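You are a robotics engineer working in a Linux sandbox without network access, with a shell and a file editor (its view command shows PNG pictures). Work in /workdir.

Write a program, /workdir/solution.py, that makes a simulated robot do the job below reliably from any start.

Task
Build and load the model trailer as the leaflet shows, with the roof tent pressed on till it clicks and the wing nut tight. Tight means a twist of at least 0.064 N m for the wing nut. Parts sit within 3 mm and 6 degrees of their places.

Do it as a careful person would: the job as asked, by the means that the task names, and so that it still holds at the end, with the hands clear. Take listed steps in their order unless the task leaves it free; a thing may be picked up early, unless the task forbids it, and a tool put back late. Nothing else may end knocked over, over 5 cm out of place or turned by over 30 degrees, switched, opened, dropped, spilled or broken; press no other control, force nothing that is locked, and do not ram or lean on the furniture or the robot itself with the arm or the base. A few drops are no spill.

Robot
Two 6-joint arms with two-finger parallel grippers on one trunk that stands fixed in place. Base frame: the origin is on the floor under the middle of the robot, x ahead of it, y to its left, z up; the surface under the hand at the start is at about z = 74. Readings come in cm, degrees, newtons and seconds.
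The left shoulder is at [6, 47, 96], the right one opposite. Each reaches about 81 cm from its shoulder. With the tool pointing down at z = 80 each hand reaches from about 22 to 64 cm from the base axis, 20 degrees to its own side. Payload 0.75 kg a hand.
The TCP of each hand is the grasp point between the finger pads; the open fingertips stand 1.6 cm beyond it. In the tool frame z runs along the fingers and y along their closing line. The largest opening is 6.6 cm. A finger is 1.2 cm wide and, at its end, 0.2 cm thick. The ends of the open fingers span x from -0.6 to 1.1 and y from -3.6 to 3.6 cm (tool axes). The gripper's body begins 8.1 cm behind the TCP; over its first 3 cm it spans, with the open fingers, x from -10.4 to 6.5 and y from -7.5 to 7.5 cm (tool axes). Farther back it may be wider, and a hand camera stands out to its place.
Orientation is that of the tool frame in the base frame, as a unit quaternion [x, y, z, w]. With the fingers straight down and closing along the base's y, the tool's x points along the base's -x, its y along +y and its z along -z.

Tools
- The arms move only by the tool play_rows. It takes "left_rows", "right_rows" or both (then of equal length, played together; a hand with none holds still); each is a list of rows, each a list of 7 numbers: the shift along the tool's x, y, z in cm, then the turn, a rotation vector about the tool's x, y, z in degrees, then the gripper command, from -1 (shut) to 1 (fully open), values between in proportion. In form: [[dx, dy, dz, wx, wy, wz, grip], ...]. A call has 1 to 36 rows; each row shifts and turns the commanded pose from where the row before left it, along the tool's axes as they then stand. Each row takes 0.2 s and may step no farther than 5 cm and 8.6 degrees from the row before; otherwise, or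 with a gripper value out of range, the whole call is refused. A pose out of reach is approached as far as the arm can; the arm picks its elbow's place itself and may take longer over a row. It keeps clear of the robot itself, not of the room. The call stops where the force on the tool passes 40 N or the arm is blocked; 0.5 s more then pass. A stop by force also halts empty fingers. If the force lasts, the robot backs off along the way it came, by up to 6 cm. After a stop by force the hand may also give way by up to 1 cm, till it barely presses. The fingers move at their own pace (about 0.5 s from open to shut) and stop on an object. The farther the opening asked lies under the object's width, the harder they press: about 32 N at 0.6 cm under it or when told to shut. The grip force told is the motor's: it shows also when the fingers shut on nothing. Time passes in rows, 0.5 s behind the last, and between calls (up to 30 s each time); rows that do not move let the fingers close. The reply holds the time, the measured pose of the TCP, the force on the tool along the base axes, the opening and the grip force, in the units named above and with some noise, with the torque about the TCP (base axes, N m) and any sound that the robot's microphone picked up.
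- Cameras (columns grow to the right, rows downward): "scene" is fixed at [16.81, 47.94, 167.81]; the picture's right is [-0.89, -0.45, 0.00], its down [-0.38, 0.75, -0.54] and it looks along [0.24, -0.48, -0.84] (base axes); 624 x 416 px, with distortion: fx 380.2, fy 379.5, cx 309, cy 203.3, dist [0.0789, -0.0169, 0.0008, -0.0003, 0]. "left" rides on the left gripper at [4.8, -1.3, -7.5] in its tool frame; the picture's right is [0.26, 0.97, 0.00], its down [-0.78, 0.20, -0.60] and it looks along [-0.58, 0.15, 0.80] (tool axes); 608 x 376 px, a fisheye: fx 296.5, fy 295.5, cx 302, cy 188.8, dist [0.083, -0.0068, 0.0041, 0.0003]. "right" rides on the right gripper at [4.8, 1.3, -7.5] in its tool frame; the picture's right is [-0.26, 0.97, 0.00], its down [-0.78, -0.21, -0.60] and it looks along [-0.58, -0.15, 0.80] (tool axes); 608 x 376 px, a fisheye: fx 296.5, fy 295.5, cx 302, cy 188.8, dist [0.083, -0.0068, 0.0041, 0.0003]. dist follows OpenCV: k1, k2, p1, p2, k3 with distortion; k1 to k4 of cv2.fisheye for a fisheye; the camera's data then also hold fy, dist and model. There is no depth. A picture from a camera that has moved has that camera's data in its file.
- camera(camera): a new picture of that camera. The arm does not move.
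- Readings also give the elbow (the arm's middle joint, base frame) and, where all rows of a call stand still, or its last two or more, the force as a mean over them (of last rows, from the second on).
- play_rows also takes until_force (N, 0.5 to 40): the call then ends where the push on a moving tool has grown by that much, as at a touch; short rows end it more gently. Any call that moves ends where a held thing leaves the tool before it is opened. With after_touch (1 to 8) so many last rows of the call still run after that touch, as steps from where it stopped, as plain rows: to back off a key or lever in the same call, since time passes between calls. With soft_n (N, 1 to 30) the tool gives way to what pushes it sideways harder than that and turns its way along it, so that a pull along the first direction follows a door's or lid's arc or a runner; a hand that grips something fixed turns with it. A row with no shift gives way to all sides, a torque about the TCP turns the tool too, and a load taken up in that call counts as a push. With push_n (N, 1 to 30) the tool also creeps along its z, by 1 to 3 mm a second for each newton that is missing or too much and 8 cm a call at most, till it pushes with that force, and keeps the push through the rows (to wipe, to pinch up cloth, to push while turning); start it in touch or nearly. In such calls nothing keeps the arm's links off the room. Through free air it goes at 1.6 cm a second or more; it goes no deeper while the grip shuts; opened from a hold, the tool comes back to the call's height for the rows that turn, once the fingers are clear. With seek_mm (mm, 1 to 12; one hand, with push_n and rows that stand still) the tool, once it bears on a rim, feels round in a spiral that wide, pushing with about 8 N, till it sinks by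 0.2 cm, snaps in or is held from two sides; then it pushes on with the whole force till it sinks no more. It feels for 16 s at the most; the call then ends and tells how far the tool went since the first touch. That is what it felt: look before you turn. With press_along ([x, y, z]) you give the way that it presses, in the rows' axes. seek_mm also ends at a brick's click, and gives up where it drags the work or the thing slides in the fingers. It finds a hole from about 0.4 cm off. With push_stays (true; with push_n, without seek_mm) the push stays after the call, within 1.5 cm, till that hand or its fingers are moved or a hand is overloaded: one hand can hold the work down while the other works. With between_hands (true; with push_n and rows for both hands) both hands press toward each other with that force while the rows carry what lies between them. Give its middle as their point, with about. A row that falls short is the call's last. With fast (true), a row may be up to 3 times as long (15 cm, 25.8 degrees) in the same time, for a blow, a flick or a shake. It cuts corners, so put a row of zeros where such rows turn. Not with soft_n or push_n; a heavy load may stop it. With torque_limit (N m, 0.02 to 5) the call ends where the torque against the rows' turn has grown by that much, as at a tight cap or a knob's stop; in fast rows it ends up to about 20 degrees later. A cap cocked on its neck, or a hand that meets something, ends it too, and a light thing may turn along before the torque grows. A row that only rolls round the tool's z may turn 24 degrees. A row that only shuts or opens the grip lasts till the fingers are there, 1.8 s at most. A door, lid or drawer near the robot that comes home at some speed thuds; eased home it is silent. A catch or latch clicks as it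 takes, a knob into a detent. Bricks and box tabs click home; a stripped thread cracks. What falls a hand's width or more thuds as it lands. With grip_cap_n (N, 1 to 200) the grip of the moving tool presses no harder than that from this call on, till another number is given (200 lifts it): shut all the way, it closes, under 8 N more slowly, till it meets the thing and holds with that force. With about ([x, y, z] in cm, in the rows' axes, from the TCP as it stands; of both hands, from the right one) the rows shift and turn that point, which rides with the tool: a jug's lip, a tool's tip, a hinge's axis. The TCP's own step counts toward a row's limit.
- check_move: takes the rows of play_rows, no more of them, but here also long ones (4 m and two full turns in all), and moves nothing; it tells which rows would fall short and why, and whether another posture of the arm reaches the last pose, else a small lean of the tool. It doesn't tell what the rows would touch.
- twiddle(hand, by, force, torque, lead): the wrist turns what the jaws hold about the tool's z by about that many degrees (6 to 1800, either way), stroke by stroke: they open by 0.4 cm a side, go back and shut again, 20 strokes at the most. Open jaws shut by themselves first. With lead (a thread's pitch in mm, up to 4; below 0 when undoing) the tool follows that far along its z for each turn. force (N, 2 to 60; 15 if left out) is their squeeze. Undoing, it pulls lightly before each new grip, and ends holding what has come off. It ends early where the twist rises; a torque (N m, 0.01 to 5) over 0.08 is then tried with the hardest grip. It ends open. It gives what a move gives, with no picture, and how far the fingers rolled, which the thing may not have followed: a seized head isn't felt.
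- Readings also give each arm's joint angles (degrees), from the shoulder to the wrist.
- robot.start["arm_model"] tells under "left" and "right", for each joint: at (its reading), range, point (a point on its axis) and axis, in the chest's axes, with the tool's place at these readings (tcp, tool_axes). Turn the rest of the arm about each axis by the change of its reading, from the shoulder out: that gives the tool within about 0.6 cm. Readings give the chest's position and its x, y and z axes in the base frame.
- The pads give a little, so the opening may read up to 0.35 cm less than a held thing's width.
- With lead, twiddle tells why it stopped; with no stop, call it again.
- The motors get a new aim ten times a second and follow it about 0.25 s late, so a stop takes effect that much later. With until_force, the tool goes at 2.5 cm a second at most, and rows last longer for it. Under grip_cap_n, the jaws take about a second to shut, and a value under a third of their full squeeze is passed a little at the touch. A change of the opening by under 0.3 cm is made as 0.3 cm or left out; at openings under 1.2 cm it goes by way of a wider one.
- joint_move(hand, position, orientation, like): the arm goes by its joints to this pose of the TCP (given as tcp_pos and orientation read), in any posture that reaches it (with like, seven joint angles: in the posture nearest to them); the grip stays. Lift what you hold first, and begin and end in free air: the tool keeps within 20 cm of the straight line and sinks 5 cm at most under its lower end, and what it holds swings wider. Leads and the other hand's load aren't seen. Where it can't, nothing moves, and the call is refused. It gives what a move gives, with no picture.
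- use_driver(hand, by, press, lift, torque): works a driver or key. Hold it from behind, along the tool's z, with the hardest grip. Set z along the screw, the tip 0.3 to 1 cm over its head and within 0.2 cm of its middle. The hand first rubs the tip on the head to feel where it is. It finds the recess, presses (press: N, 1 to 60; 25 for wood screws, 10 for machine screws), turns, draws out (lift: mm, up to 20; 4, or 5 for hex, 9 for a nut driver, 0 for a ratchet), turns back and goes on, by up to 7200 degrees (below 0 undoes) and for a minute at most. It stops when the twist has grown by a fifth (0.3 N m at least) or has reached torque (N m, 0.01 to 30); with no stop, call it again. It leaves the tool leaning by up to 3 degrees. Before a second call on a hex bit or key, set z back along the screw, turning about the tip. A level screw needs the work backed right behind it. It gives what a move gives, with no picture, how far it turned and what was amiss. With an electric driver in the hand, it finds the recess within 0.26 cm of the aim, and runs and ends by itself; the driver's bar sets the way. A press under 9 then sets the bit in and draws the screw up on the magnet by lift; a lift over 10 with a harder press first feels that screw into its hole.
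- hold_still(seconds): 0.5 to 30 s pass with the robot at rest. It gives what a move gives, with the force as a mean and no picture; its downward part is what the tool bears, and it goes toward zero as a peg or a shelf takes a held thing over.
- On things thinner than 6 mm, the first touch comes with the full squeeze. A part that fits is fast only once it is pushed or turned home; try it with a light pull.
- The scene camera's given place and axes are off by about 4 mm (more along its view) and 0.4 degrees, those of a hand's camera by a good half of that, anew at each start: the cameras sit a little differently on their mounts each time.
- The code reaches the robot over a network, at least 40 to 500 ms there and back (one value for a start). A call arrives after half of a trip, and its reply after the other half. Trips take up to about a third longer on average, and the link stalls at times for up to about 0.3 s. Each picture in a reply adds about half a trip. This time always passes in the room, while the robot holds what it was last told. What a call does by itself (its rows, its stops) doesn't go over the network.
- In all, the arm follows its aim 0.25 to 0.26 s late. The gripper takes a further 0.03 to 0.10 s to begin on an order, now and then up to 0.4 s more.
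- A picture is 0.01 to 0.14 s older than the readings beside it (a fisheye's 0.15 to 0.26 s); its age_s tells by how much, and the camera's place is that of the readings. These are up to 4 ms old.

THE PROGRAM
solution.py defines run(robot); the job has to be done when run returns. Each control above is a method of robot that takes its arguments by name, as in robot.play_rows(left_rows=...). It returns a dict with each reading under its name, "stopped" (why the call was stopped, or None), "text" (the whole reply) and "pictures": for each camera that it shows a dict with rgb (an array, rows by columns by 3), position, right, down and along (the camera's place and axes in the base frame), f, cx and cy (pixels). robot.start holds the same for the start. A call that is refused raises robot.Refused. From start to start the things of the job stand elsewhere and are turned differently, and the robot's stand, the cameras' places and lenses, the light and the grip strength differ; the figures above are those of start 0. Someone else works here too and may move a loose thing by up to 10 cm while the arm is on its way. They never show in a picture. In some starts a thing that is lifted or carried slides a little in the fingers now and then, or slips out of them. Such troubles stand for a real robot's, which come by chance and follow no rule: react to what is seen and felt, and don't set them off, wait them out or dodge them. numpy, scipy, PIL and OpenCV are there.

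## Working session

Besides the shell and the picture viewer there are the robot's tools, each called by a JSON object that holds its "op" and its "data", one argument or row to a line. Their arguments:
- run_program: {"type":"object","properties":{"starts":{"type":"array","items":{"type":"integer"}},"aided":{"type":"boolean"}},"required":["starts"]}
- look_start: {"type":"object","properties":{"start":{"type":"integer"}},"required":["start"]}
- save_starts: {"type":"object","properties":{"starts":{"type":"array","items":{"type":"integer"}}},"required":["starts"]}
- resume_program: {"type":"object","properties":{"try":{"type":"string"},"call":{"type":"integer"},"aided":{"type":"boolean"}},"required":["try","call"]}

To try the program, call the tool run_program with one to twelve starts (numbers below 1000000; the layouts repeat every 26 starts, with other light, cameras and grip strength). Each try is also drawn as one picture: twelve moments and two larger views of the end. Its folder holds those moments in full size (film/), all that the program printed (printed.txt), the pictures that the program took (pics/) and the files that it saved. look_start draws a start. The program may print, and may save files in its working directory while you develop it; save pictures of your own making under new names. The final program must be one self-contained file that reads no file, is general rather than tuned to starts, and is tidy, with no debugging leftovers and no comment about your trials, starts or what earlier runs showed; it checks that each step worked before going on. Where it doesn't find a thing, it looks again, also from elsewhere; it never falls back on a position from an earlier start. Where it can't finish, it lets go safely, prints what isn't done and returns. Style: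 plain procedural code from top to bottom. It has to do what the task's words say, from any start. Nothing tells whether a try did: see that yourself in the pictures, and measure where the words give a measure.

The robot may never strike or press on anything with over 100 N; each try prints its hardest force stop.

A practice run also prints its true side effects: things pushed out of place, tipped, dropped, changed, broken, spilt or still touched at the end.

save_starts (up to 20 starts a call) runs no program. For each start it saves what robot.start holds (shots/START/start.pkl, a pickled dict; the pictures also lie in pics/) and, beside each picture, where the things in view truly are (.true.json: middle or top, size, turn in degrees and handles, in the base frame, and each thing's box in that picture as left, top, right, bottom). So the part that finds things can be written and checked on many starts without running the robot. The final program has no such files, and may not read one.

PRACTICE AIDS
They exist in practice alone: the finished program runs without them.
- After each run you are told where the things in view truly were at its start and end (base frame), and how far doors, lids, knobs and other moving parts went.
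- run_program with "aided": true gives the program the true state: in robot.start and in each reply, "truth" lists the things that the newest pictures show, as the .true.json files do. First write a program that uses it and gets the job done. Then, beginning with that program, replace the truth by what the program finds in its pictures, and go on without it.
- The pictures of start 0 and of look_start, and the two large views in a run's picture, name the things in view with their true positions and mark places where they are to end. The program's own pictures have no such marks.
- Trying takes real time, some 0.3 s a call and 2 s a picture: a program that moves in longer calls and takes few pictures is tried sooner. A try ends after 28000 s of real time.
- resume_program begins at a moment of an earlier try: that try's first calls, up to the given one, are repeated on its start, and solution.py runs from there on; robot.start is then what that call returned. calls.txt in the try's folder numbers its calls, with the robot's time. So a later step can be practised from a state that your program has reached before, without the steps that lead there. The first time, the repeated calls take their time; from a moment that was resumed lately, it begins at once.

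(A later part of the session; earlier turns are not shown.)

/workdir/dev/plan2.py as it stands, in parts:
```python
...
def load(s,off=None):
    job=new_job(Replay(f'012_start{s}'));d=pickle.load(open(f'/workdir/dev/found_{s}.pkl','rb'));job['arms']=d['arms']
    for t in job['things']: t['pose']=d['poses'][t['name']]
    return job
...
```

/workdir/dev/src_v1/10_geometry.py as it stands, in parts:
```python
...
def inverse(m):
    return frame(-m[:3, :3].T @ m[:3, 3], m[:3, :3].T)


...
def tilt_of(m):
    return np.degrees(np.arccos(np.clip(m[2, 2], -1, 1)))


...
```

```bash
cd /workdir; cat src/70_hands.py; cat dev/x_nut.py
```

```text
# ---------------------------------------------------------------------------------------------
# Handling: looking closely, taking a part, and putting it down.
# ---------------------------------------------------------------------------------------------
SEEN = 0.5


def named(job, kind):
    return [thing for thing in job["things"] if thing["kind"] == kind]


def look(job, hand):
    """A new view from a hand; what it holds is taken to be where it was in the fingers."""
    view, arm = take_view(job, hand), job["arms"][hand]
    if arm["load"]:
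        arm["load"]["pose"] = view["tool"] @ arm["hold"]
    return view


def sight(job, view, part, shift, angle):
    """Refits a resting part near where it is believed to be. False if the picture doesn't show it there."""
    doubt = doubt_about(part, part["pose"], shift, angle) + wrist_doubt(view, part["pose"], 0.06, 0.15)
    fit = fit_pose(view, part["shape"], part["pose"], doubt, blockers(job, part))
    trace("   sight", part["name"], fit["match"], fit["count"], to_twist(inverse(part["pose"]) @ fit["pose"]))
    shown(view, part["shape"], fit, "sight " + part["name"])
    if fit["match"] < (FOUND if part["kind"] == "nut" else SEEN) or fit["count"] < 15:
        return False
    part["pose"] = fit["pose"]
    return True


def sight_load(job, view):
    """Refits a held part, which may have slid in the fingers. False if the picture doesn't show it."""
    arm = job["arms"][view["by"]]
    part, pose, pads = arm["load"], view["tool"] @ arm["hold"], view["tool"] @ frame(FINGERTIP)
    fits = []
    for slide in (0.15, 0.5):
        doubt = spinless(part, seen_from(pose, pads, spread(slide, 0.06, slide, 1.2, 16 * slide, 1.2)))
        fits.append(fit_pose(view, part["shape"], pose, doubt, blockers(job, part)))
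    fit = fits[1] if fits[1]["match"] > fits[0]["match"] + 0.06 else fits[0]
    trace("   load", part["name"], fit["match"], fit["count"], to_twist(inverse(pads) @ fit["pose"] @ inverse(pose) @ pads))
    shown(view, part["shape"], fit, "load " + part["name"])
    if fit["match"] < FOUND or fit["count"] < 10:
        return False
    part["pose"], arm["hold"] = fit["pose"], inverse(view["tool"]) @ fit["pose"]
    return True


def sight_trailer(job, view, carrier, shift):
    """Refits the trailer with all that is on it, then by the carrier alone: the things that take the next part."""
    trailer, load = job["trailer"], on_trailer(job)
    pose = flat(*trailer["pose"][:2, 3], job["board"]["pose"][2, 3] + DECK_HEIGHT, yaw_of(trailer["pose"]))
    doubt = wrist_doubt(view, pose, 0.15, 0.35) + spread(shift, shift, 0.05, 0.1, 0.1, 4 * shift)
    whole = joined([(thing["shape"], thing["seat"]) for thing in load])
    fit = fit_pose(view, whole, pose, doubt, blockers(job, *load))
    trace("   trailer", fit["match"], fit["count"], to_twist(inverse(trailer["pose"]) @ fit["pose"]))
    shown(view, whole, fit, "trailer")
    if fit["match"] < SEEN or fit["count"] < 40:
        return False
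    move_trailer(job, fit["pose"])
    if len(load) > 1:
        members = named(job, carrier)
        part = joined([(thing["shape"], thing["seat"]) for thing in members])
        doubt = 4 * fit["doubt"] + spread(0.05, 0.05, 0.03, 0.1, 0.1, 0.2)
        fine = refine_pose(view, part, fit["pose"], fit["pose"], doubt, blockers(job, *members))
        trace("    carrier", fine["match"], fine["count"], to_twist(inverse(fit["pose"]) @ fine["pose"]))
        if fine["match"] > SEEN:
            move_trailer(job, fine["pose"])
    return True


def nearer_hand(point):
    return min(HANDS, key=lambda hand: np.linalg.norm(point - SHOULDERS[hand]))


def views_round(job, hand, point, distance):
    """Views down onto a point from several sides."""
    outward = np.degrees(np.arctan2(*(point - SHOULDERS[hand])[1::-1]))
    job["arms"][hand]["opening"] = 0 if job["arms"][hand]["load"] else WIDE_OPEN
    for yaw in outward + np.array([-110, -20, 110]):
        pose = look_pose(job, hand, point, distance, yaw, 25, yaw + 180)
        if pose is not None and travel(job, hand, pose):
            yield look(job, hand)


def search(job, part):
    """Looks for a part round where it was last, then all over the table. False if it isn't found."""
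    last, part["pose"], views = part["pose"], None, []
    board = job["board"]["pose"]
    points = [] if last is None else [carry(last, part["skin"].mean(0))]
    points += list(carry(board, [(-10, 32, 0), (12, 32, 0), (-8, 8, 0), (-8, -14, 0), (-6, -38, 0), (12, -20, 0)]))
    for point in points:
        point[2] = board[2, 3]
        fresh = list(views_round(job, nearer_hand(point), point, 28))
        views += fresh
        score, pose = locate(job, part, views, likely_spots(job, part, fresh, 8 if part["kind"] == "nut" else 3))
        trace("search", part["name"], point, score, pose is not None and to_twist(pose))
        if score > (FOUND if part["kind"] == "nut" else SEEN):
            part["pose"] = pose
            return True
    return False


def backed(pose, distance):
    return pose @ frame((0, 0, -distance))


def backed_clear(job, space, pose, distance):
    """The pose, backed off at least so far, and farther till the wide open hand is well clear."""
    fingers = finger_points(job, WIDE_OPEN, WIDE_OPEN / 2)
    while distance < 16 and clearance(job, space, backed(pose, distance), fingers) < 3:
        distance += 1
    return backed(pose, distance)


def roomy_opening(job, space, pose, width, least):
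    """An opening for a thing of this width that leaves the most room both inside and outside the fingers."""
    for play, level in ((2.0, 3), (1.4, 3), (1.2, 2), (0.9, 2), (0.7, 1)):
        opening = min(WIDE_OPEN, width + play)
        if play > least and clearance(job, space, pose, finger_points(job, opening)) >= level:
            return opening
    return min(WIDE_OPEN, width + least)


def withdraw(job, hand, distance=7):
    """Draws the open fingers back from a thing, then opens them wide."""
    pose = tool_pose(job, hand)
    glide(job, hand, backed(pose, 2.5), 0.8)
    glide(job, hand, backed_clear(job, height_map(job), pose, distance))
    set_opening(job, hand, WIDE_OPEN)


def close_on(job, hand, pose, width):
    """Goes in to a pose and shuts the fingers. False unless they then hold something of this width."""
    arm = job["arms"][hand]
    glide(job, hand, backed(pose, 0.6), 0.7)
    if gap(tool_pose(job, hand), backed(pose, 0.6))[0] < 0.7 and settle(job, hand, pose, 0.13):
        trace("   in", to_twist(inverse(pose) @ tool_pose(job, hand)))
        opening = arm["opening"]
        if gap(tool_pose(job, hand), pose)[0] < 0.45 and set_opening(job, hand, 0) and -0.4 < arm["width"] - width < 0.25:
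            trace("   shut", arm["width"], width, job["reply"][hand + "_grip_force"])
            return True
        set_opening(job, hand, opening)
    trace("   GRASP FAILED", arm["width"], width, to_twist(inverse(pose) @ tool_pose(job, hand)))
    withdraw(job, hand)
    return False


def take(job, part, move):
    """Goes to a part, looks at it and grips it. False if that didn't work; the part's pose is then what is known."""
    hand, grasp, planned = move["hand"], move["grasp"], part["pose"]
    arm, space = job["arms"][hand], height_map(job, [part["name"]])
    arm["opening"] = WIDE_OPEN
    travel(job, hand, backed_clear(job, height_map(job), planned @ grasp, 7))
    if not sight(job, look(job, hand), part, 0.35, 4):
        search(job, part)
        return False
    if np.dot(gap(planned, part["pose"]), (1, 0.1)) > 1.6:
        return False
    pose = part["pose"] @ grasp
    set_opening(job, hand, roomy_opening(job, space, pose, move["width"], PLAY_TO_TAKE - 0.1))
    inside = carry(inverse(grasp), part["skin"])
    inside = inside[(np.abs(inside[:, 0] - FINGERTIP[0]) < 1.5) & (np.abs(inside[:, 1]) < move["width"] / 2 + 0.3)]
    glide(job, hand, backed(pose, FINGERTIP[2] - inside[:, 2].min() + 0.9), 1.5)
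    if not sight(job, look(job, hand), part, 0.08, 1):
        withdraw(job, hand)
        if not sight(job, look(job, hand), part, 0.35, 4):
            search(job, part)
        part["failed"].append((hand, grasp))
        return False
    if not close_on(job, hand, part["pose"] @ grasp, move["width"]):
        part["failed"].append((hand, grasp))
        return False
    slid = to_twist(inverse(tool_pose(job, hand)) @ part["pose"] @ grasp) * (1, 0, 1, 0, 1, 0)
    arm["load"], arm["hold"], part["failed"], part["seat"] = part, from_twist(slid) @ inverse(grasp), [], None
    arm["held"] = arm["width"]
    return True


def holding(job, hand):
    """Whether the hand still has its part. If not, the hand is opened."""
    arm = job["arms"][hand]
    if arm["load"] and ("left the tool" in (job["reply"]["stopped"] or "") or arm["width"] < arm["held"] - 0.3):
        trace("   LOST", arm["load"]["name"], arm["width"], tool_pose(job, hand)[:3, 3])
        arm["load"]["pose"], arm["load"] = tool_pose(job, hand) @ arm["hold"], None
        set_opening(job, hand, arm["held"] + PLAY_TO_TAKE)
    return arm["load"] is not None


def carrying_pose(job, hand, pose, height=0.0):
    """The tool's pose that brings the held part to a pose, or so high over it."""
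    tool = raised(pose, height) @ inverse(job["arms"][hand]["hold"])
    return within_reach(hand, tool) if strain(hand, tool) == np.inf else tool


def carry_to(job, hand, pose, height):
    """Lifts the held part straight up and takes it over a pose. False if it is lost on the way."""
    glide(job, hand, raised(tool_pose(job, hand), 1.8), 0.6, free=False)
    for _ in range(3):
        if not holding(job, hand) or travel(job, hand, carrying_pose(job, hand, pose, height)):
            break
    return holding(job, hand)


def let_go(job, hand, play):
    arm = job["arms"][hand]
    part, pose = arm["load"], tool_pose(job, hand)
    opening = roomy_opening(job, height_map(job, [part["name"]]), pose, arm["width"], play)
    part["pose"], arm["load"] = pose @ arm["hold"], None
    set_opening(job, hand, min(opening, arm["width"] + 1.4))
    withdraw(job, hand)


def set_down(job, hand, pose):
    """Puts the held part down on the board. False if it is lost on the way."""
    part = job["arms"][hand]["load"]
    if not carry_to(job, hand, pose, 2.0):
        return False
    sight_load(job, look(job, hand))
    glide(job, hand, carrying_pose(job, hand, pose, 0.7), 0.7)
    glide(job, hand, carrying_pose(job, hand, pose, -0.15), 0.3, free=False)
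    if not holding(job, hand):
        return False
    trace("   down", to_twist(inverse(pose) @ tool_pose(job, hand) @ job["arms"][hand]["hold"]))
    let_go(job, hand, PLAY_TO_TAKE)
    part["pose"] = pose
    return True


def misses(part, pose, place):
    """How far a part's foot lies from its place: the most sideways, and the least and most upward."""
    foot = part["skin"][part["skin"][:, 2] < 0.3] * ((0, 0, 1) if part["kind"] == "nut" else 1)
    miss = carry(inverse(place) @ pose, foot) - foot
    return np.linalg.norm(miss[:, :2], axis=1).max(), miss[:, 2].min(), miss[:, 2].max()


def line_up(job, hand, seat, carrier, heights):
    """Brings the held part down over its seat by stages, looking at each. False if the trailer or the part isn't seen."""
    part, trailer = job["arms"][hand]["load"], job["trailer"]
    for stage, height in enumerate(heights):
        if stage:
            settle(job, hand, carrying_pose(job, hand, trailer["pose"] @ seat, height), 0.1, 2)
        view = look(job, hand)
        if not (holding(job, hand) and sight_load(job, view) and sight_trailer(job, view, carrier, 0.1 if stage else 0.4)):
            return False
        trace("  over", height, np.array(misses(part, part["pose"], trailer["pose"] @ seat)), to_twist(inverse(trailer["pose"] @ seat) @ part["pose"]))
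    return True


def clear_height(job, part, pose):
    """How high over a pose a part is clear of everything near it."""
    return -headroom(height_map(job, [part["name"]])[1], carry(pose, part["skin"])) + 0.15


def insert(job, hand, seat, carrier, depth):
    """Takes the held part to its seat on the trailer and lowers it in. False if it didn't go in."""
    arm, trailer = job["arms"][hand], job["trailer"]
    part, left = arm["load"], LET_GO.get(arm["load"]["kind"], 0)
    clear = max(depth + 0.45, clear_height(job, part, trailer["pose"] @ seat))
    if not carry_to(job, hand, trailer["pose"] @ seat, clear + 1.5):
        return False
    heights = [clear + 1.5, clear] + [depth + 0.45] * int(clear > depth + 1.2)
    for nudge in ((0, 0), (0, 0), (0.15, 0), (-0.15, 0), (0, 0.15), (0, -0.15)):
        if not line_up(job, hand, seat, carrier, heights):
            return False
        heights = [depth + 0.45]
        aim = trailer["pose"] @ seat @ frame((*nudge, 0))
        settle(job, hand, carrying_pose(job, hand, aim, depth + 0.35), 0.08)
        trace("  ready", to_twist(inverse(aim) @ tool_pose(job, hand) @ arm["hold"]))
        if part["kind"] in ("wheel", "nut"):
            if feel_in(job, hand, aim, depth):
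                return True
        else:
            glide(job, hand, carrying_pose(job, hand, aim, left - 0.1), 0.35, free=False)
            trace("  lowered", to_twist(inverse(aim) @ tool_pose(job, hand) @ arm["hold"]), job["reply"][hand + "_wrist_force"])
            if not line_up(job, hand, seat, carrier, [0]):
                return False
            aside, _, high = misses(part, part["pose"], trailer["pose"] @ seat)
            if aside < 0.35 and high < max(left + 0.25, depth - 0.4, 0.3):
                return True
        glide(job, hand, carrying_pose(job, hand, aim, depth + 0.55), 0.5, free=False)
    return False


def feel_in(job, hand, aim, depth):
    """Lowers the held part onto the stud, feeling round for its hole. False if it doesn't go on."""
    arm = job["arms"][hand]
    glide(job, hand, carrying_pose(job, hand, aim, depth - 0.6), 0.3, free=False)
    height = carry(inverse(aim) @ tool_pose(job, hand) @ arm["hold"], (0, 0, 0))[2]
    trace("  on stud", to_twist(inverse(aim) @ tool_pose(job, hand) @ arm["hold"]), job["reply"][hand + "_wrist_force"])
    if height > depth - 0.35:
        down = -tool_pose(job, hand)[2, :3]
        play(job, hand, [arm["aim"]] * 2, push_n=8, seek_mm=4, press_along=[float(v) for v in down])
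        trace("  seek", job["reply"]["text"][:400], to_twist(inverse(aim) @ tool_pose(job, hand) @ arm["hold"]))
        arm["aim"] = arm_pose(hand, arm["read"])
    here = tool_pose(job, hand)
    height = carry(inverse(aim) @ here @ arm["hold"], (0, 0, 0))[2]
    if arm["load"]["kind"] == "nut":
        return True
    if height > depth - 0.35:
        return False
    glide(job, hand, raised(here, -height), 0.4, free=False)
    trace("  wheel down", to_twist(inverse(aim) @ tool_pose(job, hand) @ arm["hold"]), job["reply"][hand + "_wrist_force"])
    return True
def run(robot):
    job = resumed(robot, "013_start7", 750)
    job["arms"]["left"].update(load=None, parked=True)
    hand, arm, trailer = "right", job["arms"]["right"], job["trailer"]
    nut = named(job, "nut")[0]
    def say(label):
        r = job["reply"]
        trace(label, "J6", arm["read"][5], "pos", carry(inverse(trailer["pose"] @ flat(0, -5.22, 9.85)), tool_pose(job, hand)[:3, 3]), "z", r["right_tcp_pos"][2], "Fz", r["right_wrist_force"][2], "T", r["right_torque"], "w", arm["width"], r["time"],
              [l for l in r["text"].split("\n") if not l.startswith(("left", "right_", "chest", "time", "right joints"))])
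    say("start")
    glide(job, hand, raised(tool_pose(job, hand), 0.5))
    q = arm["read"] + arm["offsets"]
    follow(job, hand, swing_path(hand, q, np.r_[q[:5], -150]))
    say("rolled")
    pose = tool_pose(job, hand) @ arm["hold"]
    seat = flat(0, -5.22, 9.85, yaw_of(inverse(trailer["pose"]) @ pose))
    line_up(job, hand, seat, "rack", [1.8, 1.4])
    aim = trailer["pose"] @ seat
    for _ in range(6):
        settle(job, hand, carrying_pose(job, hand, aim, 1.2), 0.05)
        e = to_twist(inverse(aim) @ tool_pose(job, hand) @ arm["hold"])
        trace("ready", e)
        if np.hypot(*e[:2]) < 0.07: break
    trace("hold", to_twist(arm["hold"]))
    glide(job, hand, carrying_pose(job, hand, aim, 0.45), 0.3, free=False)
    say("on stud")
    line_up(job, hand, seat, "rack", [0])
    def rows(steps, **options):
        out = []
        for angle, opening in steps:
            arm["aim"], arm["opening"] = arm["aim"] @ turn(2, angle), opening
            out.append([0, 0, 0, 0, 0, float(angle), opening / 3.3 - 1])
        return note_reply(job, robot.play_rows(right_rows=out, **options))
    rows([(21.4, 0)] * 14)
    say("first")
    level = tool_pose(job, hand)[2, 3] - 0.1
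    glide(job, hand, tool_pose(job, hand), free=False)
    centre = tool_pose(job, hand)[:2, 3]
    for stroke in range(24):
        rows([(0, 4.2)] + [(-22.5, 4.2)] * 8)
        here = tool_pose(job, hand)
        settle(job, hand, frame((*centre, level), here[:3, :3]), 0.12, 1)
        say(f"back {stroke}")
        if stroke % 3 == 0:
            view = look(job, hand)
            sight_load(job, view), sight_trailer(job, view, "rack", 0.1)
            trace("nut", to_twist(inverse(trailer["pose"] @ seat) @ nut["pose"]))
        rows([(0, 0)])
        say("shut")
        done = rows([(22.5, 0)] * 8, torque_limit=0.1) if stroke < 9 else rows([(6, 0)] * 30, torque_limit=0.06)
        say(f"stroke {stroke}")
        if not done:
            break
    look(job, hand)
    for k in range(16):
        rows([(2 if k < 8 else 5, 0), (0, 0), (0, 0)])
        say(f"more {k}")
        if abs(job["reply"]["right_torque"][2]) > 0.6: break
    view = look(job, hand)
    sight_load(job, view), sight_trailer(job, view, "rack", 0.1)
    trace("nut", to_twist(inverse(trailer["pose"] @ seat) @ nut["pose"]))
    set_opening(job, hand, 4.2)
    withdraw(job, hand)
```

```bash
cd /workdir; cat dev/lib.py dev/resurvey.py dev/plan4.py; ls dev; ls runs | tr '\n' ' '; nproc; free -g; df -h /workdir | tail -1
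```

```text
"""all source sections in one namespace, with the file names kept for tracebacks"""
import glob as _g, os as _o
for _f in sorted(_g.glob('/workdir/src/*.py')):
    if _o.path.basename(_f) < _o.environ.get('UPTO','99'): exec(compile(open(_f).read(),_f,'exec'))
np.set_printoptions(suppress=True,linewidth=200,precision=2)
def draw(view,items,scale=2,g=.6,others=()):
    im=np.ascontiguousarray((255*(view['lens']['rgb']/255.)**g).astype(np.uint8)[:,:,::-1])
    im=cv2.resize(im,None,fx=scale,fy=scale,interpolation=cv2.INTER_CUBIC)
    for shape,pose,*rest in items:
        idx=visible_edges(view,shape,pose,others)
        if not len(idx): continue
        px,n,w,m=project_edges(view,shape,pose,idx);pl,cl=edge_peaks(view,px,n,6)
        hit=((np.abs(pl)<1)*np.minimum(1,3*cl)).max(1)
        for p,nn,h in zip(px,n,hit):
            t=np.array([nn[1],-nn[0]])*1.2;a=((p+.5)*scale-.5-t)*16;b=((p+.5)*scale-.5+t)*16
            cv2.line(im,tuple(a.astype(int)),tuple(b.astype(int)),rest[0] if rest else (0,255,0) if h>.5 else (255,0,255),1,cv2.LINE_AA,4)
    return im
def crop(im,view,shape,pose,n=380,scale=2,pad=12):
    px=to_pixels(view['lens'],carry(inverse(view['camera'])@pose,shape['points']))
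    px=px[in_picture(view,px,0)]
    if not len(px): return np.zeros((n,n,3),np.uint8)
    c=(px.min(0)+px.max(0))/2;h=(px.max(0)-px.min(0)).max()/2+pad;s=n/2/h/scale
    return cv2.warpAffine(im,np.array([[s,0,n/2-c[0]*scale*s],[0,s,n/2-c[1]*scale*s]]),(n,n),flags=cv2.INTER_AREA if s<1 else cv2.INTER_LINEAR)
def label(im,t):
    cv2.putText(im,str(t),(4,16),0,.5,(0,0,0),3);cv2.putText(im,str(t),(4,16),0,.5,(0,255,255),1);return im
def tile(ims,cols,out='/workdir/v/a.png'):
    h=max(i.shape[0] for i in ims);w=max(i.shape[1] for i in ims)
    ims=[np.pad(i,((0,h-i.shape[0]+2),(0,w-i.shape[1]+2),(0,0))) for i in ims]
    while len(ims)%cols:ims.append(ims[0]*0)
    cv2.imwrite(out,np.vstack([np.hstack(ims[i:i+cols]) for i in range(0,len(ims),cols)]))
import pickle, time, json
def trace(*items): print(*(f"{x:.2f}" if isinstance(x,(float,np.floating)) else x for x in items))
def checkpoint(*a): pass
def shown(*a): pass
_PIC={}
def load_log(run):
    out=[];d=(_g.glob(f'/workdir/runs/{run}') or _g.glob(f'/workdir/runs/{run}*'))[0]
    with open(d+'/log.pkl','rb') as f:
        while True:
            try: out.append(pickle.load(f))
            except EOFError: break
    numbers=sorted({int(_o.path.basename(p).split('_')[0]) for p in _g.glob(d+'/pics/*.png')})
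    calls=[i for i,e in enumerate(out) if e[2]['pictures']]
    _PIC[d]=dict(zip(calls[::-1],numbers[::-1])) if len(calls)!=len(numbers) else dict(zip(calls,numbers))
    return d,out
def with_pictures(d,n,reply):
    reply=dict(reply);reply['pictures']={k:{**p,'rgb':cv2.imread(f'{d}/pics/{_PIC[d][n]:03d}_{k}.png')[:,:,::-1].copy()} for k,p in reply['pictures'].items()}
    return reply
class Replay:
    """feeds the replies of a logged try back to the code"""
    class Refused(Exception): pass
    class Done(Exception): pass
    def __init__(s,run,n=0):
        s.d,s.log=load_log(run);s.n=n;s.start=with_pictures(s.d,0,s.log[0][2])
    def __getattr__(s,name):
        def call(**k):
            s.n+=1
            if s.n>=len(s.log) or s.log[s.n][0]!=name: raise s.Done(s.n)
            return with_pictures(s.d,s.n,s.log[s.n][2])
        return call
def survey_of(run):
    """job and views of a logged survey"""
    d,L=load_log(run);ck=sorted(_g.glob(d+'/ck_*.pkl'),key=lambda f:int(f.split('_')[-1][:-4]))[0]
    old=pickle.load(open(ck,'rb'));n=int(ck.split('_')[-1][:-4])
    job=new_job(Replay(run));job['arms']=old['arms'];job['board']['pose']=old['board']['pose'];job['trailer']['pose']=old['trailer']['pose']
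    views=[];last=None
    for i,(name,k,r) in enumerate(L[:n+1]):
        if name=='camera':
            h=k['camera'];p=with_pictures(d,i,r)['pictures'][h]
            views.append(aim_view(job,{**make_view(p,None),'by':h,'read':read_joints(last,h),'width':last[h+'_gripper_width']}))
        else: last=r
    return job,views
KIND={'model water tank':'tank','model cool box':'cooler','model tool chest':'chest','model gas bottle':'bottle','model fuel can':'can','model mudguard':'mudguard','long side panel':'side','short end panel':'end','rack hoop':'hoop','roof rack':'rack','trailer spare wheel':'wheel'}
def truth_of(start):
    T={}
    for c in ['scene','left','right']:
        for t in json.load(open(f'/workdir/shots/{start%26}/pics/000_{c}.true.json'))['things']: T[(t['name'],tuple(t['centre']))]={**t,'kind':KIND[t['name']]}
    return list(T.values())
def truth_pose(t,shape):
    low,high=np.vstack(shape['solids']).min(0),np.vstack(shape['solids']).max(0)
    swap=(t['size'][0]>t['size'][1])!=(high[0]-low[0]>high[1]-low[1])
    return flat(*t['centre'],t['yaw']+90*swap)@frame(-(low+high)/2)
STARTS11=[1,6,8,10,11,14,15,16,17,21,23,25]
def scatter(x,y,c,xl=None,yl=None,title='',size=(300,260)):
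    x,y=np.array(x,float),np.array(y,float);xl=xl or (x.min(),x.max()+1e-6);yl=yl or tuple(np.percentile(y,(0.5,99.5))+np.array((-.05,.05)))
    im=np.full((size[1],size[0],3),255,np.uint8);X=lambda v:int((v-xl[0])/(xl[1]-xl[0])*(size[0]-1));Y=lambda v:int((yl[1]-v)/(yl[1]-yl[0])*(size[1]-1))
    st=min([s for s in (.05,.1,.2,.5,1,2,5,10,20,50) if (yl[1]-yl[0])/s<9] or [100])
    for v in np.arange(np.ceil(yl[0]/st)*st,yl[1],st):
        cv2.line(im,(0,Y(v)),(size[0],Y(v)),(220,220,220));cv2.putText(im,f'{v:.2f}',(0,Y(v)),0,.33,(0,0,0))
    for a,b,k in zip(x,y,np.broadcast_to(c,x.shape)): cv2.circle(im,(X(a),Y(b)),1,(0,0,255) if k>0 else (255,0,0) if k<0 else (0,150,0),-1)
    cv2.putText(im,f'{title} [{xl[0]:.1f},{xl[1]:.1f}]',(50,12),0,.4,(0,0,0));return im
from lib import *
import lib,sys
def offline(run):
    """re-runs the survey's fitting on logged pictures"""
    d,L=load_log(run);job=new_job(Replay(run));shots=[];last=None
    for i,(name,k,r) in enumerate(L[:40]):
        if name=='camera' and len(shots)<17: shots.append((k['camera'],with_pictures(d,i,r)['pictures'][k['camera']],last))
        elif name!='camera': last=r
    def tv(job,hand):
        h,p,r=shots.pop(0);assert h==hand
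        return aim_view(job,{**make_view(p,None),'by':h,'read':read_joints(r,h),'width':r[h+'_gripper_width']})
    lib.take_view=tv;lib.travel=lambda *a:True;lib.look_pose=lambda *a,**k:np.eye(4)
    return job,survey(job)
if __name__=='__main__':
  for run in sys.argv[2:]:
    out=[];lib.trace=lambda *a:out.append(' '.join(f"{x:.2f}" if isinstance(x,(float,np.floating)) else str(x) for x in a))
    t=time.process_time();job,views=offline(run);t1=time.process_time()
    if sys.argv[1]=='v': print('\n'.join(o[:170] for o in out))
    if views is None: print(run,'FAILED');continue
    print(run,f'{t1-t:.0f}s',out[-1]);out.clear();find_parts(job,views)
    print('    ',' '.join(o.split()[1][:4]+' '+o.split()[3] for o in out if o.startswith(('holder','found'))),flush=True)
    pickle.dump({'arms':job['arms'],'poses':{t['name']:t['pose'] for t in job['things']}},open(f"/workdir/dev/all_{int(run.split('start')[1])%26}.pkl",'wb'))
from plan2 import *
for s in eval(sys.argv[1]):
    job=load(s);t0=time.time();home=job['trailer']['pose']
    st=best_stand(job,home,STEPS[1:]);c=reach_cost(job,st,STEPS[:1]);f=st if c<1.2 else best_stand(job,home,STEPS[:1])
    print(s,job['board']['pose'][:2,3].round(),to_twist(inverse(home)@st)[[0,1,5]],f'{c:.1f}',to_twist(inverse(home)@f)[[0,1,5]],f'{time.time()-t0:.0f}s')
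    out=[]
    for n,(kind,base,pl,depth) in enumerate(STEPS):
        move_trailer(job,st if n else f);place=job['trailer']['pose']@flat(*pl)
        part=min([t for t in named(job,kind) if t['seat'] is None],key=lambda t:np.linalg.norm(t['pose'][:3,3]-place[:3,3]))
        r=kind[:4]
        for k in range(4):
            m=plan_move(job,part,place)
            if m is None: r+=' NONE';break
            r+=f" {m['hand'][0].upper()}{lean_of(part['pose']@m['grasp']):.0f}>{lean_of(m['goal']@m['grasp']):.0f}"
            if m['last']: r+=f"({m['cost']:.1f})";break
            part['pose']=m['goal']
        part['seat']=flat(*pl);out.append(r)
    print('   ',f'{time.time()-t0:.0f}s',' | '.join(out),flush=True)
__pycache__
all_24.pkl
ba5.pkl
ba5b.pkl
ba5c.pkl
body.py
body2.py
calib1.py
cam.py
cams5.pkl
col.pkl
col.py
cover.py
drv.py
edge1.py
found_1.pkl
found_11.pkl
found_12.pkl
found_16.pkl
found_17.pkl
found_2.pkl
found_20.pkl
found_22.pkl
found_25.pkl
found_5.pkl
found_7.pkl
found_8.pkl
jan.py
jd.py
jd2.py
jd3.py
jd4.py
jn.py
jx.py
kin.py
lib.py
map1.py
meas.py
mkjobs.py
models_new.py
plan1.pkl
plan1.py
plan2.py
plan3.py
plan4.py
resurvey.py
say.py
seq.py
sfm1.pkl
sfm1.py
sfm2.pkl
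sfm2.py
sheet.py
src_v1
t1.py
t10.py
t11.py
t12.py
t2.py
t3.py
t4.py
t5.py
t6.py
t7.py
t8.py
t9.py
tail.py
tstat.py
tune.py
tune_a.py
tune_b.py
tune_c.py
tune_d.py
tune_e.py
tune_f.py
x_far.py
x_fine.py
x_ins.py
x_joint.py
x_joint2.py
x_nut.py
x_steps.py
x_survey.py
x_survey2.py
z.py
003_start1 004_start0 005_start0 006_start0 007_start0 008_start0 009_start0 009_start1 009_start2 009_start3 010_start0 010_start14 010_start26 010_start3 011_start1 011_start10 011_start11 011_start14 011_start15 011_start16 011_start17 011_start21 011_start23 011_start25 011_start6 011_start8 012_start1 012_start11 012_start12 012_start16 012_start17 012_start2 012_start20 012_start22 012_start25 012_start5 012_start7 012_start8 013_start2 013_start20 013_start7 013_start8 014_start14 014_start18 014_start2 014_start7 015_start18 015_start2 016_start18 016_start2 017_start7 018_start7 019_start0 019_start13 019_start15 019_start18 019_start19 019_start24 019_start3 019_start4 019_start6 019_start9 2
               total        used        free      shared  buff/cache   available
Mem:               3           0           3           0           0           3
Swap:              0           0           0
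/dev/vda        252G  2.6G   79G   4% /
```

View /workdir/start0/pics/000_scene.png

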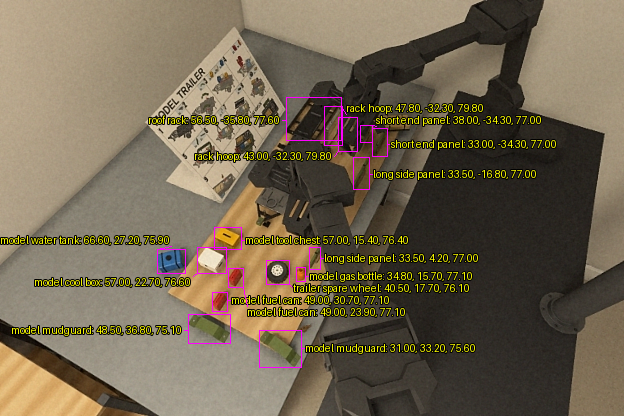

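```bash
cd /workdir/dev; cat plan2.py; (OMP_NUM_THREADS=1 OPENBLAS_NUM_THREADS=1 python3 resurvey.py q 019_start0 019_start3 019_start4 019_start9 019_start13 019_start18 019_start19 019_start6 019_start15 011_start10 011_start14 011_start21 011_start23 > rs1.txt 2>&1 &) ; OMP_NUM_THREADS=1 OPENBLAS_NUM_THREADS=1 timeout 560 python3 resurvey.py q 012_start1 012_start2 012_start5 012_start7 012_start8 012_start11 012_start12 012_start16 012_start17 012_start20 012_start22 012_start25 > rs2.txt 2>&1; cat rs1.txt rs2.txt | cut -c1-260
```

```text
from lib import *
import sys
def load(s,off=None):
    job=new_job(Replay(f'012_start{s}'));d=pickle.load(open(f'/workdir/dev/found_{s}.pkl','rb'));job['arms']=d['arms']
    for t in job['things']: t['pose']=d['poses'][t['name']]
    return job
def lean_of(m): return np.degrees(np.arccos(-m[2,2]))
def dry(job):
    out=[];done=set()
    for kind,base,pl,depth in STEPS:
        b=[t for t in job['things'] if t['kind']==base][0];place=b['pose']@flat(*pl)
        part=min([t for t in job['things'] if t['kind']==kind and t['name'] not in done],key=lambda t:np.linalg.norm(t['pose'][:3,3]-place[:3,3]))
        s=kind[:4]
        for k in range(4):
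            m=plan_move(job,part,place)
            if m is None: s+=' NONE';break
            s+=f" {m['hand'][0].upper()}{lean_of(part['pose']@m['grasp']):.0f}>{lean_of(m['goal']@m['grasp']):.0f}"
            if m['last']: s+=f"({m['cost']:.1f})";break
            part['pose']=m['goal']
        part['pose']=place;done.add(part['name']);out.append(s)
    return ' | '.join(out)
if __name__=='__main__':
  for s in eval(sys.argv[1]):
    job=load(s);t0=time.time();r=dry(job);print(s,job['board']['pose'][:2,3].round(),f'{time.time()-t0:.0f}s',r,flush=True)
019_start0 26s calibrated 27 [ 0.86 -0.33  0.13 -3.02  0.83 -3.43] [ 0.09 -0.11  0.29 -1.5   1.6  -0.15] [45.54 -7.11 74.81  0.    0.   -0.26] [ 4.55 -5.55  6.24  0.    0.   -0.09]
     side 0.88 side 0.84 end 0.80 end 0.80 hoop 0.69 hoop 0.71 rack 0.77 tank 0.80 ches 0.82 can 0.85 can 0.85 bott 0.77 mudg 0.82 mudg 0.80 whee 0.94 cool 0.88 tent 0.85 nut 0.70
019_start3 23s calibrated 29 [ 1.02 -0.67  0.75 -2.78  1.45 -1.39] [-0.72 -0.52  0.58  2.23  1.31 -0.35] [45.32 -6.69 74.85  0.    0.   -0.  ] [ 4.58 -5.55  6.24  0.    0.   -0.1 ]
     side 0.83 side 0.83 end 0.80 end 0.80 hoop 0.80 hoop 0.74 rack 0.76 tank 0.86 ches 0.78 can 0.84 can 0.82 bott 0.75 mudg 0.84 mudg 0.79 whee 0.93 cool 0.87 tent 0.86 nut 0.65
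019_start4 20s calibrated 28 [-0.53  0.35 -0.2   3.05  0.57  0.06] [-0.56 -0.42  0.6   2.51 -1.47  4.85] [46.09 -1.42 74.73  0.    0.    0.16] [ 4.55 -5.52  6.24  0.    0.   -0.08]
     side 0.77 side 0.82 end 0.67 end 0.72 hoop 0.65 hoop 0.66 rack 0.64 tank 0.86 ches 0.82 can 0.82 can 0.69 bott 0.64 mudg 0.80 mudg 0.86 whee 0.92 cool 0.72 tent 0.83 nut 0.65
019_start9 19s calibrated 28 [ 0.68 -0.28  0.4  -0.17  0.62  3.25] [ 1.2   0.   -0.02 -1.67 -1.79 -1.31] [46.16 -1.43 74.8   0.    0.    0.57] [ 4.54 -5.54  6.24  0.    0.   -0.08]
     side 0.78 side 0.84 end 0.71 end 0.75 hoop 0.79 hoop 0.73 rack 0.72 tank 0.75 ches 0.83 can 0.86 can 0.73 bott 0.64 mudg 0.83 mudg 0.85 whee 0.93 cool 0.85 tent 0.74 nut 0.63
019_start13 17s calibrated 27 [-0.97  0.07  0.15  2.25 -0.05 -0.63] [-0.13 -0.05  0.06 -0.24  1.84  0.89] [45.64 -1.92 74.76  0.    0.   -0.36] [ 4.55 -5.52  6.24  0.    0.   -0.09]
     side 0.85 side 0.84 end 0.71 end 0.74 hoop 0.63 hoop 0.60 rack 0.69 tank 0.87 ches 0.84 can 0.91 can 0.85 bott 0.77 mudg 0.82 mudg 0.84 whee 0.91 cool 0.84 tent 0.85 nut 0.64
019_start18 16s calibrated 29 [ 0.14  0.38 -0.6  -0.22 -0.05 -2.64] [ 0.53 -0.03  0.05 -1.78 -0.72 -0.88] [ 51.25 -11.9   74.78   0.     0.    -0.02] [ 4.54 -5.53  6.24  0.    0.   -0.06]
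     side 0.82 side 0.81 end 0.79 end 0.80 hoop 0.79 hoop 0.71 rack 0.76 tank 0.88 ches 0.82 can 0.86 can 0.85 bott 0.79 mudg 0.85 mudg 0.88 whee 0.93 cool 0.84 tent 0.86 nut 0.70
019_start19 19s calibrated 27 [-0.12 -0.02  0.18  0.63  2.44 -3.15] [-1.06 -0.48  0.76  3.09  1.76 -2.8 ] [ 45.15 -11.69  74.74   0.     0.    -0.18] [ 4.57 -5.53  6.24  0.    0.   -0.09]
     side 0.77 side 0.80 end 0.72 end 0.74 hoop 0.69 hoop 0.68 rack 0.70 tank 0.85 ches 0.81 can 0.78 can 0.74 bott 0.70 mudg 0.79 mudg 0.79 whee 0.93 cool 0.81 tent 0.85 nut 0.64
019_start6 23s calibrated 28 [-1.84  0.65 -0.27  4.97  0.04  0.3 ] [ 1.36  0.    0.74 -4.14 -0.7   1.01] [55.84 -1.85 74.55  0.    0.   -0.06] [ 4.49 -5.54  6.24  0.    0.   -0.07]
     side 0.90 side 0.83 end 0.76 end 0.75 hoop 0.73 hoop 0.72 rack 0.70 tank 0.81 ches 0.85 can 0.79 can 0.76 bott 0.60 mudg 0.81 mudg 0.80 whee 0.93 cool 0.89 tent 0.86 nut 0.40
019_start15 16s calibrated 26 [-1.59  0.9  -1.26  2.99 -2.35  2.02] [-0.43  0.01  0.14 -0.65 -0.35  0.66] [56.62 -2.32 74.73  0.    0.   -0.78] [ 4.5  -5.51  6.24  0.    0.   -0.01]
     side 0.91 side 0.82 end 0.77 end 0.76 hoop 0.73 hoop 0.68 rack 0.66 tank 0.84 ches 0.86 can 0.76 can 0.81 bott 0.76 mudg 0.80 mudg 0.85 whee 0.92 cool 0.87 tent 0.81 nut 0.62
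Traceback (most recent call last):
  File "/workdir/dev/resurvey.py", line 17, in <module>
    t=time.process_time();job,views=offline(run);t1=time.process_time()
                                    ~~~~~~~^^^^^
  File "/workdir/dev/resurvey.py", line 13, in offline
    return job,survey(job)
               ~~~~~~^^^^^
  File "/workdir/src/55_find.py", line 290, in survey
    views.append(take_view(job, hand))
                 ~~~~~~~~~^^^^^^^^^^^
  File "/workdir/dev/resurvey.py", line 10, in tv
    h,p,r=shots.pop(0);assert h==hand
                              ^^^^^^^
AssertionError
012_start1 27s calibrated 29 [-0.09 -0.15  0.39  2.01  0.5  -1.29] [-0.09 -0.13 -0.1   1.78 -0.83  1.37] [45.99 -1.34 74.8   0.    0.    0.38] [ 4.54 -5.52  6.24  0.    0.   -0.06]
     side 0.87 side 0.85 end 0.76 end 0.78 hoop 0.76 hoop 0.71 rack 0.76 tank 0.81 ches 0.74 can 0.76 can 0.72 bott 0.67 mudg 0.80 mudg 0.79 whee 0.93 cool 0.84 tent 0.85 nut 0.40
012_start2 21s calibrated 28 [ 1.82 -0.24  0.09 -2.7   2.24 -0.22] [ 0.51 -0.07  0.02  0.05 -1.14  3.74] [45.92 -1.35 74.83  0.    0.    0.7 ] [ 4.56 -5.55  6.24  0.    0.   -0.1 ]
     side 0.88 side 0.86 end 0.76 end 0.79 hoop 0.73 hoop 0.69 rack 0.74 tank 0.87 ches 0.84 can 0.79 can 0.90 bott 0.88 mudg 0.78 mudg 0.83 whee 0.92 cool 0.89 tent 0.85 nut 0.69
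012_start5 19s calibrated 27 [ 0.77  0.09 -0.27 -1.02  1.17 -0.55] [ 1.31 -0.13  0.24 -2.59 -1.47 -1.91] [56.08 -1.55 74.83  0.    0.    0.37] [ 4.51 -5.55  6.24  0.    0.   -0.04]
     side 0.89 side 0.85 end 0.73 end 0.77 hoop 0.74 hoop 0.74 rack 0.73 tank 0.81 ches 0.86 can 0.88 can 0.86 bott 0.77 mudg 0.81 mudg 0.88 whee 0.94 cool 0.89 tent 0.85 nut 0.63
012_start7 18s calibrated 27 [ 0.01 -0.14  0.04 -0.06 -1.28  1.08] [-0.73 -0.47  0.65  1.53 -1.59  0.41] [ 46.38 -11.87  74.79   0.     0.    -0.17] [ 4.55 -5.54  6.24  0.    0.   -0.12]
     side 0.82 side 0.84 end 0.78 end 0.75 hoop 0.70 hoop 0.65 rack 0.73 tank 0.84 ches 0.80 can 0.81 can 0.82 bott 0.83 mudg 0.79 mudg 0.85 whee 0.94 cool 0.88 tent 0.84 nut 0.71
012_start8 18s calibrated 29 [-0.16  0.12 -0.15 -0.28 -0.4  -0.31] [ 0.14 -0.23  0.4  -1.38  0.42 -1.93] [45.95 -2.08 74.75  0.    0.   -0.38] [ 4.54 -5.54  6.24  0.    0.   -0.05]
     side 0.76 side 0.81 end 0.71 end 0.77 hoop 0.73 hoop 0.66 rack 0.66 tank 0.82 ches 0.79 can 0.81 can 0.69 bott 0.65 mudg 0.86 mudg 0.78 whee 0.86 cool 0.83 tent 0.87 nut 0.62
012_start11 16s calibrated 29 [ 0.44 -0.31  0.49 -0.75  0.99  1.66] [-0.97 -0.27  0.23  2.8   1.01 -2.55] [ 45.58 -11.68  74.81   0.     0.     0.01] [ 4.56 -5.54  6.24  0.    0.   -0.11]
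     side 0.86 side 0.85 end 0.81 end 0.80 hoop 0.77 hoop 0.70 rack 0.70 tank 0.85 ches 0.85 can 0.82 can 0.88 bott 0.75 mudg 0.82 mudg 0.85 whee 0.94 cool 0.80 tent 0.78 nut 0.71
012_start12 20s calibrated 29 [-0.58  0.42 -0.82 -0.54 -0.26  2.93] [-0.07 -0.05  0.28 -2.4   2.01  2.67] [45.82 -2.47 74.8   0.    0.   -0.73] [ 4.51 -5.55  6.24  0.    0.   -0.06]
     side 0.86 side 0.83 end 0.76 end 0.80 hoop 0.63 hoop 0.66 rack 0.72 tank 0.87 ches 0.82 can 0.71 can 0.72 bott 0.68 mudg 0.83 mudg 0.81 whee 0.93 cool 0.81 tent 0.82 nut 0.64
012_start16 22s calibrated 29 [ 1.08 -0.27  0.39 -1.22  0.71  0.8 ] [-0.75 -0.2   0.19  3.17 -1.37 -1.45] [51.13 -6.32 74.84  0.    0.    0.48] [ 4.56 -5.52  6.24  0.    0.   -0.09]
     side 0.86 side 0.84 end 0.77 end 0.76 hoop 0.77 hoop 0.69 rack 0.78 tank 0.88 ches 0.85 can 0.87 can 0.82 bott 0.72 mudg 0.86 mudg 0.86 whee 0.88 cool 0.83 tent 0.82 nut 0.63
012_start17 17s calibrated 29 [ 1.48 -0.64  0.97 -3.59 -0.68  1.13] [-0.78 -0.73  0.81  2.63 -0.97 -0.02] [45.96 -1.69 74.77  0.    0.    0.07] [ 4.58 -5.53  6.24  0.    0.   -0.07]
     side 0.87 side 0.82 end 0.74 end 0.75 hoop 0.75 hoop 0.75 rack 0.74 tank 0.86 ches 0.83 can 0.83 can 0.83 bott 0.79 mudg 0.85 mudg 0.72 whee 0.94 cool 0.87 tent 0.78 nut 0.66
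012_start20 17s calibrated 29 [-1.34  0.53 -0.58  1.97 -0.54 -2.26] [ 0.37 -0.24  0.57 -2.85  1.64  0.39] [50.7  -2.35 74.75  0.    0.   -0.79] [ 4.52 -5.53  6.24  0.    0.   -0.04]
     side 0.86 side 0.83 end 0.75 end 0.72 hoop 0.75 hoop 0.74 rack 0.68 tank 0.74 ches 0.82 can 0.78 can 0.84 bott 0.67 mudg 0.77 mudg 0.82 whee 0.83 cool 0.83 tent 0.85 nut 0.63
012_start22 17s calibrated 27 [ 0.49  0.25 -0.37 -0.47 -0.85  1.7 ] [ 0.93  0.28 -0.38 -2.21 -2.91  1.55] [46.77 -1.73 74.8   0.    0.    0.43] [ 4.52 -5.53  6.24  0.    0.   -0.05]
     side 0.86 side 0.81 end 0.73 end 0.77 hoop 0.85 hoop 0.69 rack 0.77 tank 0.86 ches 0.83 can 0.75 can 0.76 bott 0.70 mudg 0.75 mudg 0.81 whee 0.93 cool 0.81 tent 0.86 nut 0.59
012_start25 21s calibrated 27 [-1.19  0.17 -0.41  1.91 -2.1  -1.92] [-1.21  0.04 -0.07  1.35  0.66  4.08] [46.41 -2.11 74.78  0.    0.   -0.69] [ 4.55 -5.53  6.24  0.    0.   -0.09]
     side 0.79 side 0.81 end 0.80 end 0.80 hoop 0.75 hoop 0.69 rack 0.77 tank 0.87 ches 0.81 can 0.77 can 0.76 bott 0.77 mudg 0.78 mudg 0.85 whee 0.87 cool 0.79 tent 0.86 nut 0.62
```

```bash
cd /workdir/dev; cat > q1.py <<'E'
from lib import *
for s in range(26):
    try: d=pickle.load(open(f'all_{s}.pkl','rb'))
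    except: continue
    B=inverse(d['poses']['board 1'])
    print(s, d['poses']['board 1'][:2,3].round(), ' '.join(f"{k[:4]}:"+(('None' if p is None else f"{(B@p)[0,3]:.0f},{(B@p)[1,3]:.0f}"+('' if tilt_of(p)<3 else f"/{tilt_of(p):.0f}"))) for k,p in d['poses'].items() if k.split()[0] in 'mudguard tank cooler chest can bottle wheel tent nut'.split()))
d=pickle.load(open('found_1.pkl','rb'));print(inverse(d['poses']['board 1'])@d['poses']['nut 1'])
E
python3 q1.py
```

```text
0 [46. -7.] mudg:3,44 mudg:-15,40/6 tank:21,34 cool:11,29 ches:11,22 can :3,31 can :3,38 bott:-11,23 whee:-5,24 tent:-14,-39 nut :-18,34
1 [46. -1.] mudg:-4,35 mudg:-14,42/6 tank:18,29/10 cool:11,30/3 ches:11,22 can :-2,44 can :-18,27/92 bott:3,25 whee:-5,24 tent:-2,-41 nut :None
2 [46. -1.] mudg:-4,35 mudg:-14,35/6 tank:21,34 cool:11,29 ches:11,22 can :-14,44 can :3,31 bott:-16,25 whee:-6,24 tent:-13,-39 nut :-7,43
3 [45. -7.] mudg:-11,33 mudg:-4,34 tank:19,29/8 cool:11,29 ches:11,22 can :-8,44 can :1,38 bott:-11,23 whee:-6,24 tent:-14,-39 nut :-17,40
4 [46. -1.] mudg:-14,44 mudg:-14,34 tank:11,37 cool:21,33 ches:11,22 can :-1,43 can :-4,38 bott:3,25 whee:-5,24 tent:-9,-40 nut :-18,39
5 [56. -2.] mudg:-4,34 mudg:-12,35 tank:17,36/14 cool:11,30 ches:11,22 can :-16,35 can :2,40 bott:3,25 whee:-6,24 tent:-14,-40 nut :-18,26
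6 [56. -2.] mudg:-11,35 mudg:-4,35 tank:18,37/11 cool:11,30 ches:11,22 can :4,39 can :-18,39/91 bott:-4,44 whee:-5,25 tent:-10,-41 nut :None
7 [ 46. -12.] mudg:-4,42/6 mudg:-14,44 tank:19,33/9 cool:11,30 ches:11,22 can :3,43 can :-13,33 bott:-12,24 whee:-5,24 tent:-9,-39 nut :-18,35
8 [46. -2.] mudg:-16,29/6 mudg:-4,34 tank:17,36/14 cool:18,26/18 ches:11,22 can :3,31 can :1,42/15 bott:-12,44 whee:-6,24 tent:-9,-42/9 nut :-18,21
9 [46. -1.] mudg:-11,43 mudg:-12,35 tank:19,36/10 cool:11,30/3 ches:11,22 can :-13,24 can :-4,38 bott:3,25 whee:-5,24 tent:-2,-41/7 nut :-17,36
11 [ 46. -12.] mudg:-4,35 mudg:-15,42/6 tank:20,37 cool:19,29/11 ches:11,22 can :-8,39 can :3,31/3 bott:-17,36/90 whee:-5,24 tent:-14,-41/10 nut :-18,29
12 [46. -2.] mudg:-14,32/6 mudg:-11,43/6 tank:11,37 cool:21,32 ches:11,22 can :-11,25 can :-18,39/91 bott:3,25 whee:-5,24 tent:-2,-38 nut :-14,25
13 [46. -2.] mudg:-6,44/6 mudg:-17,38/6 tank:11,37 cool:21,30 ches:11,22 can :3,38 can :3,31/3 bott:-1,43 whee:-5,24 tent:-7,-41 nut :-16,25
15 [57. -2.] mudg:-4,34 mudg:-12,36 tank:18,36/15 cool:11,29 ches:11,22 can :3,44 can :-11,26 bott:3,25 whee:-6,24 tent:-2,-38 nut :-16,28
16 [51. -6.] mudg:-11,35 mudg:-3,42/6 tank:20,28 cool:17,37/13 ches:11,22 can :3,38 can :3,31 bott:3,25 whee:-18,34/12 tent:-7,-39 nut :-16,22
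17 [46. -2.] mudg:0,44 mudg:-17,39/19 tank:11,37 cool:11,29 ches:11,22 can :-5,37 can :3,31 bott:3,39 whee:-5,24 tent:-10,-41/18 nut :-13,29
18 [ 51. -12.] mudg:-4,35 mudg:-14,34/6 tank:11,37 cool:21,33 ches:11,22 can :1,41 can :3,31 bott:-5,44 whee:-5,24 tent:-7,-40 nut :-17,42
19 [ 45. -12.] mudg:-12,39/5 mudg:3,43/6 tank:11,37 cool:21,32 ches:11,22 can :-6,43 can :-4,38 bott:3,25 whee:-5,24 tent:-9,-41 nut :-18,24
20 [51. -2.] mudg:-4,35 mudg:-14,40/6 tank:19,37/11 cool:18,23/15 ches:11,22 can :0,38 can :3,31 bott:3,25 whee:-5,24 tent:-7,-40 nut :-16,31
22 [47. -2.] mudg:1,41/6 mudg:-18,29/6 tank:11,37 cool:21,28 ches:11,22 can :-16,42/21 can :3,31 bott:3,25 whee:-6,24 tent:-9,-37 nut :-11,24
24 [45. -2.] mudg:0,44 mudg:-13,42/6 tank:21,35 cool:11,29 ches:11,22 can :3,31 can :3,38 bott:3,25 whee:-15,27 tent:-5,-40 nut :-14,36
25 [46. -2.] mudg:-4,35 mudg:-12,35 tank:11,37 cool:21,30 ches:11,22 can :-11,44 can :3,38 bott:-18,33/91 whee:-6,24 tent:-11,-42/9 nut :-7,44
[[ -0.85   0.4   -0.34 -17.25]
 [ -0.41  -0.91  -0.03  31.37]
 [ -0.32   0.11   0.94  -0.66]
 [  0.     0.     0.     1.  ]]
```

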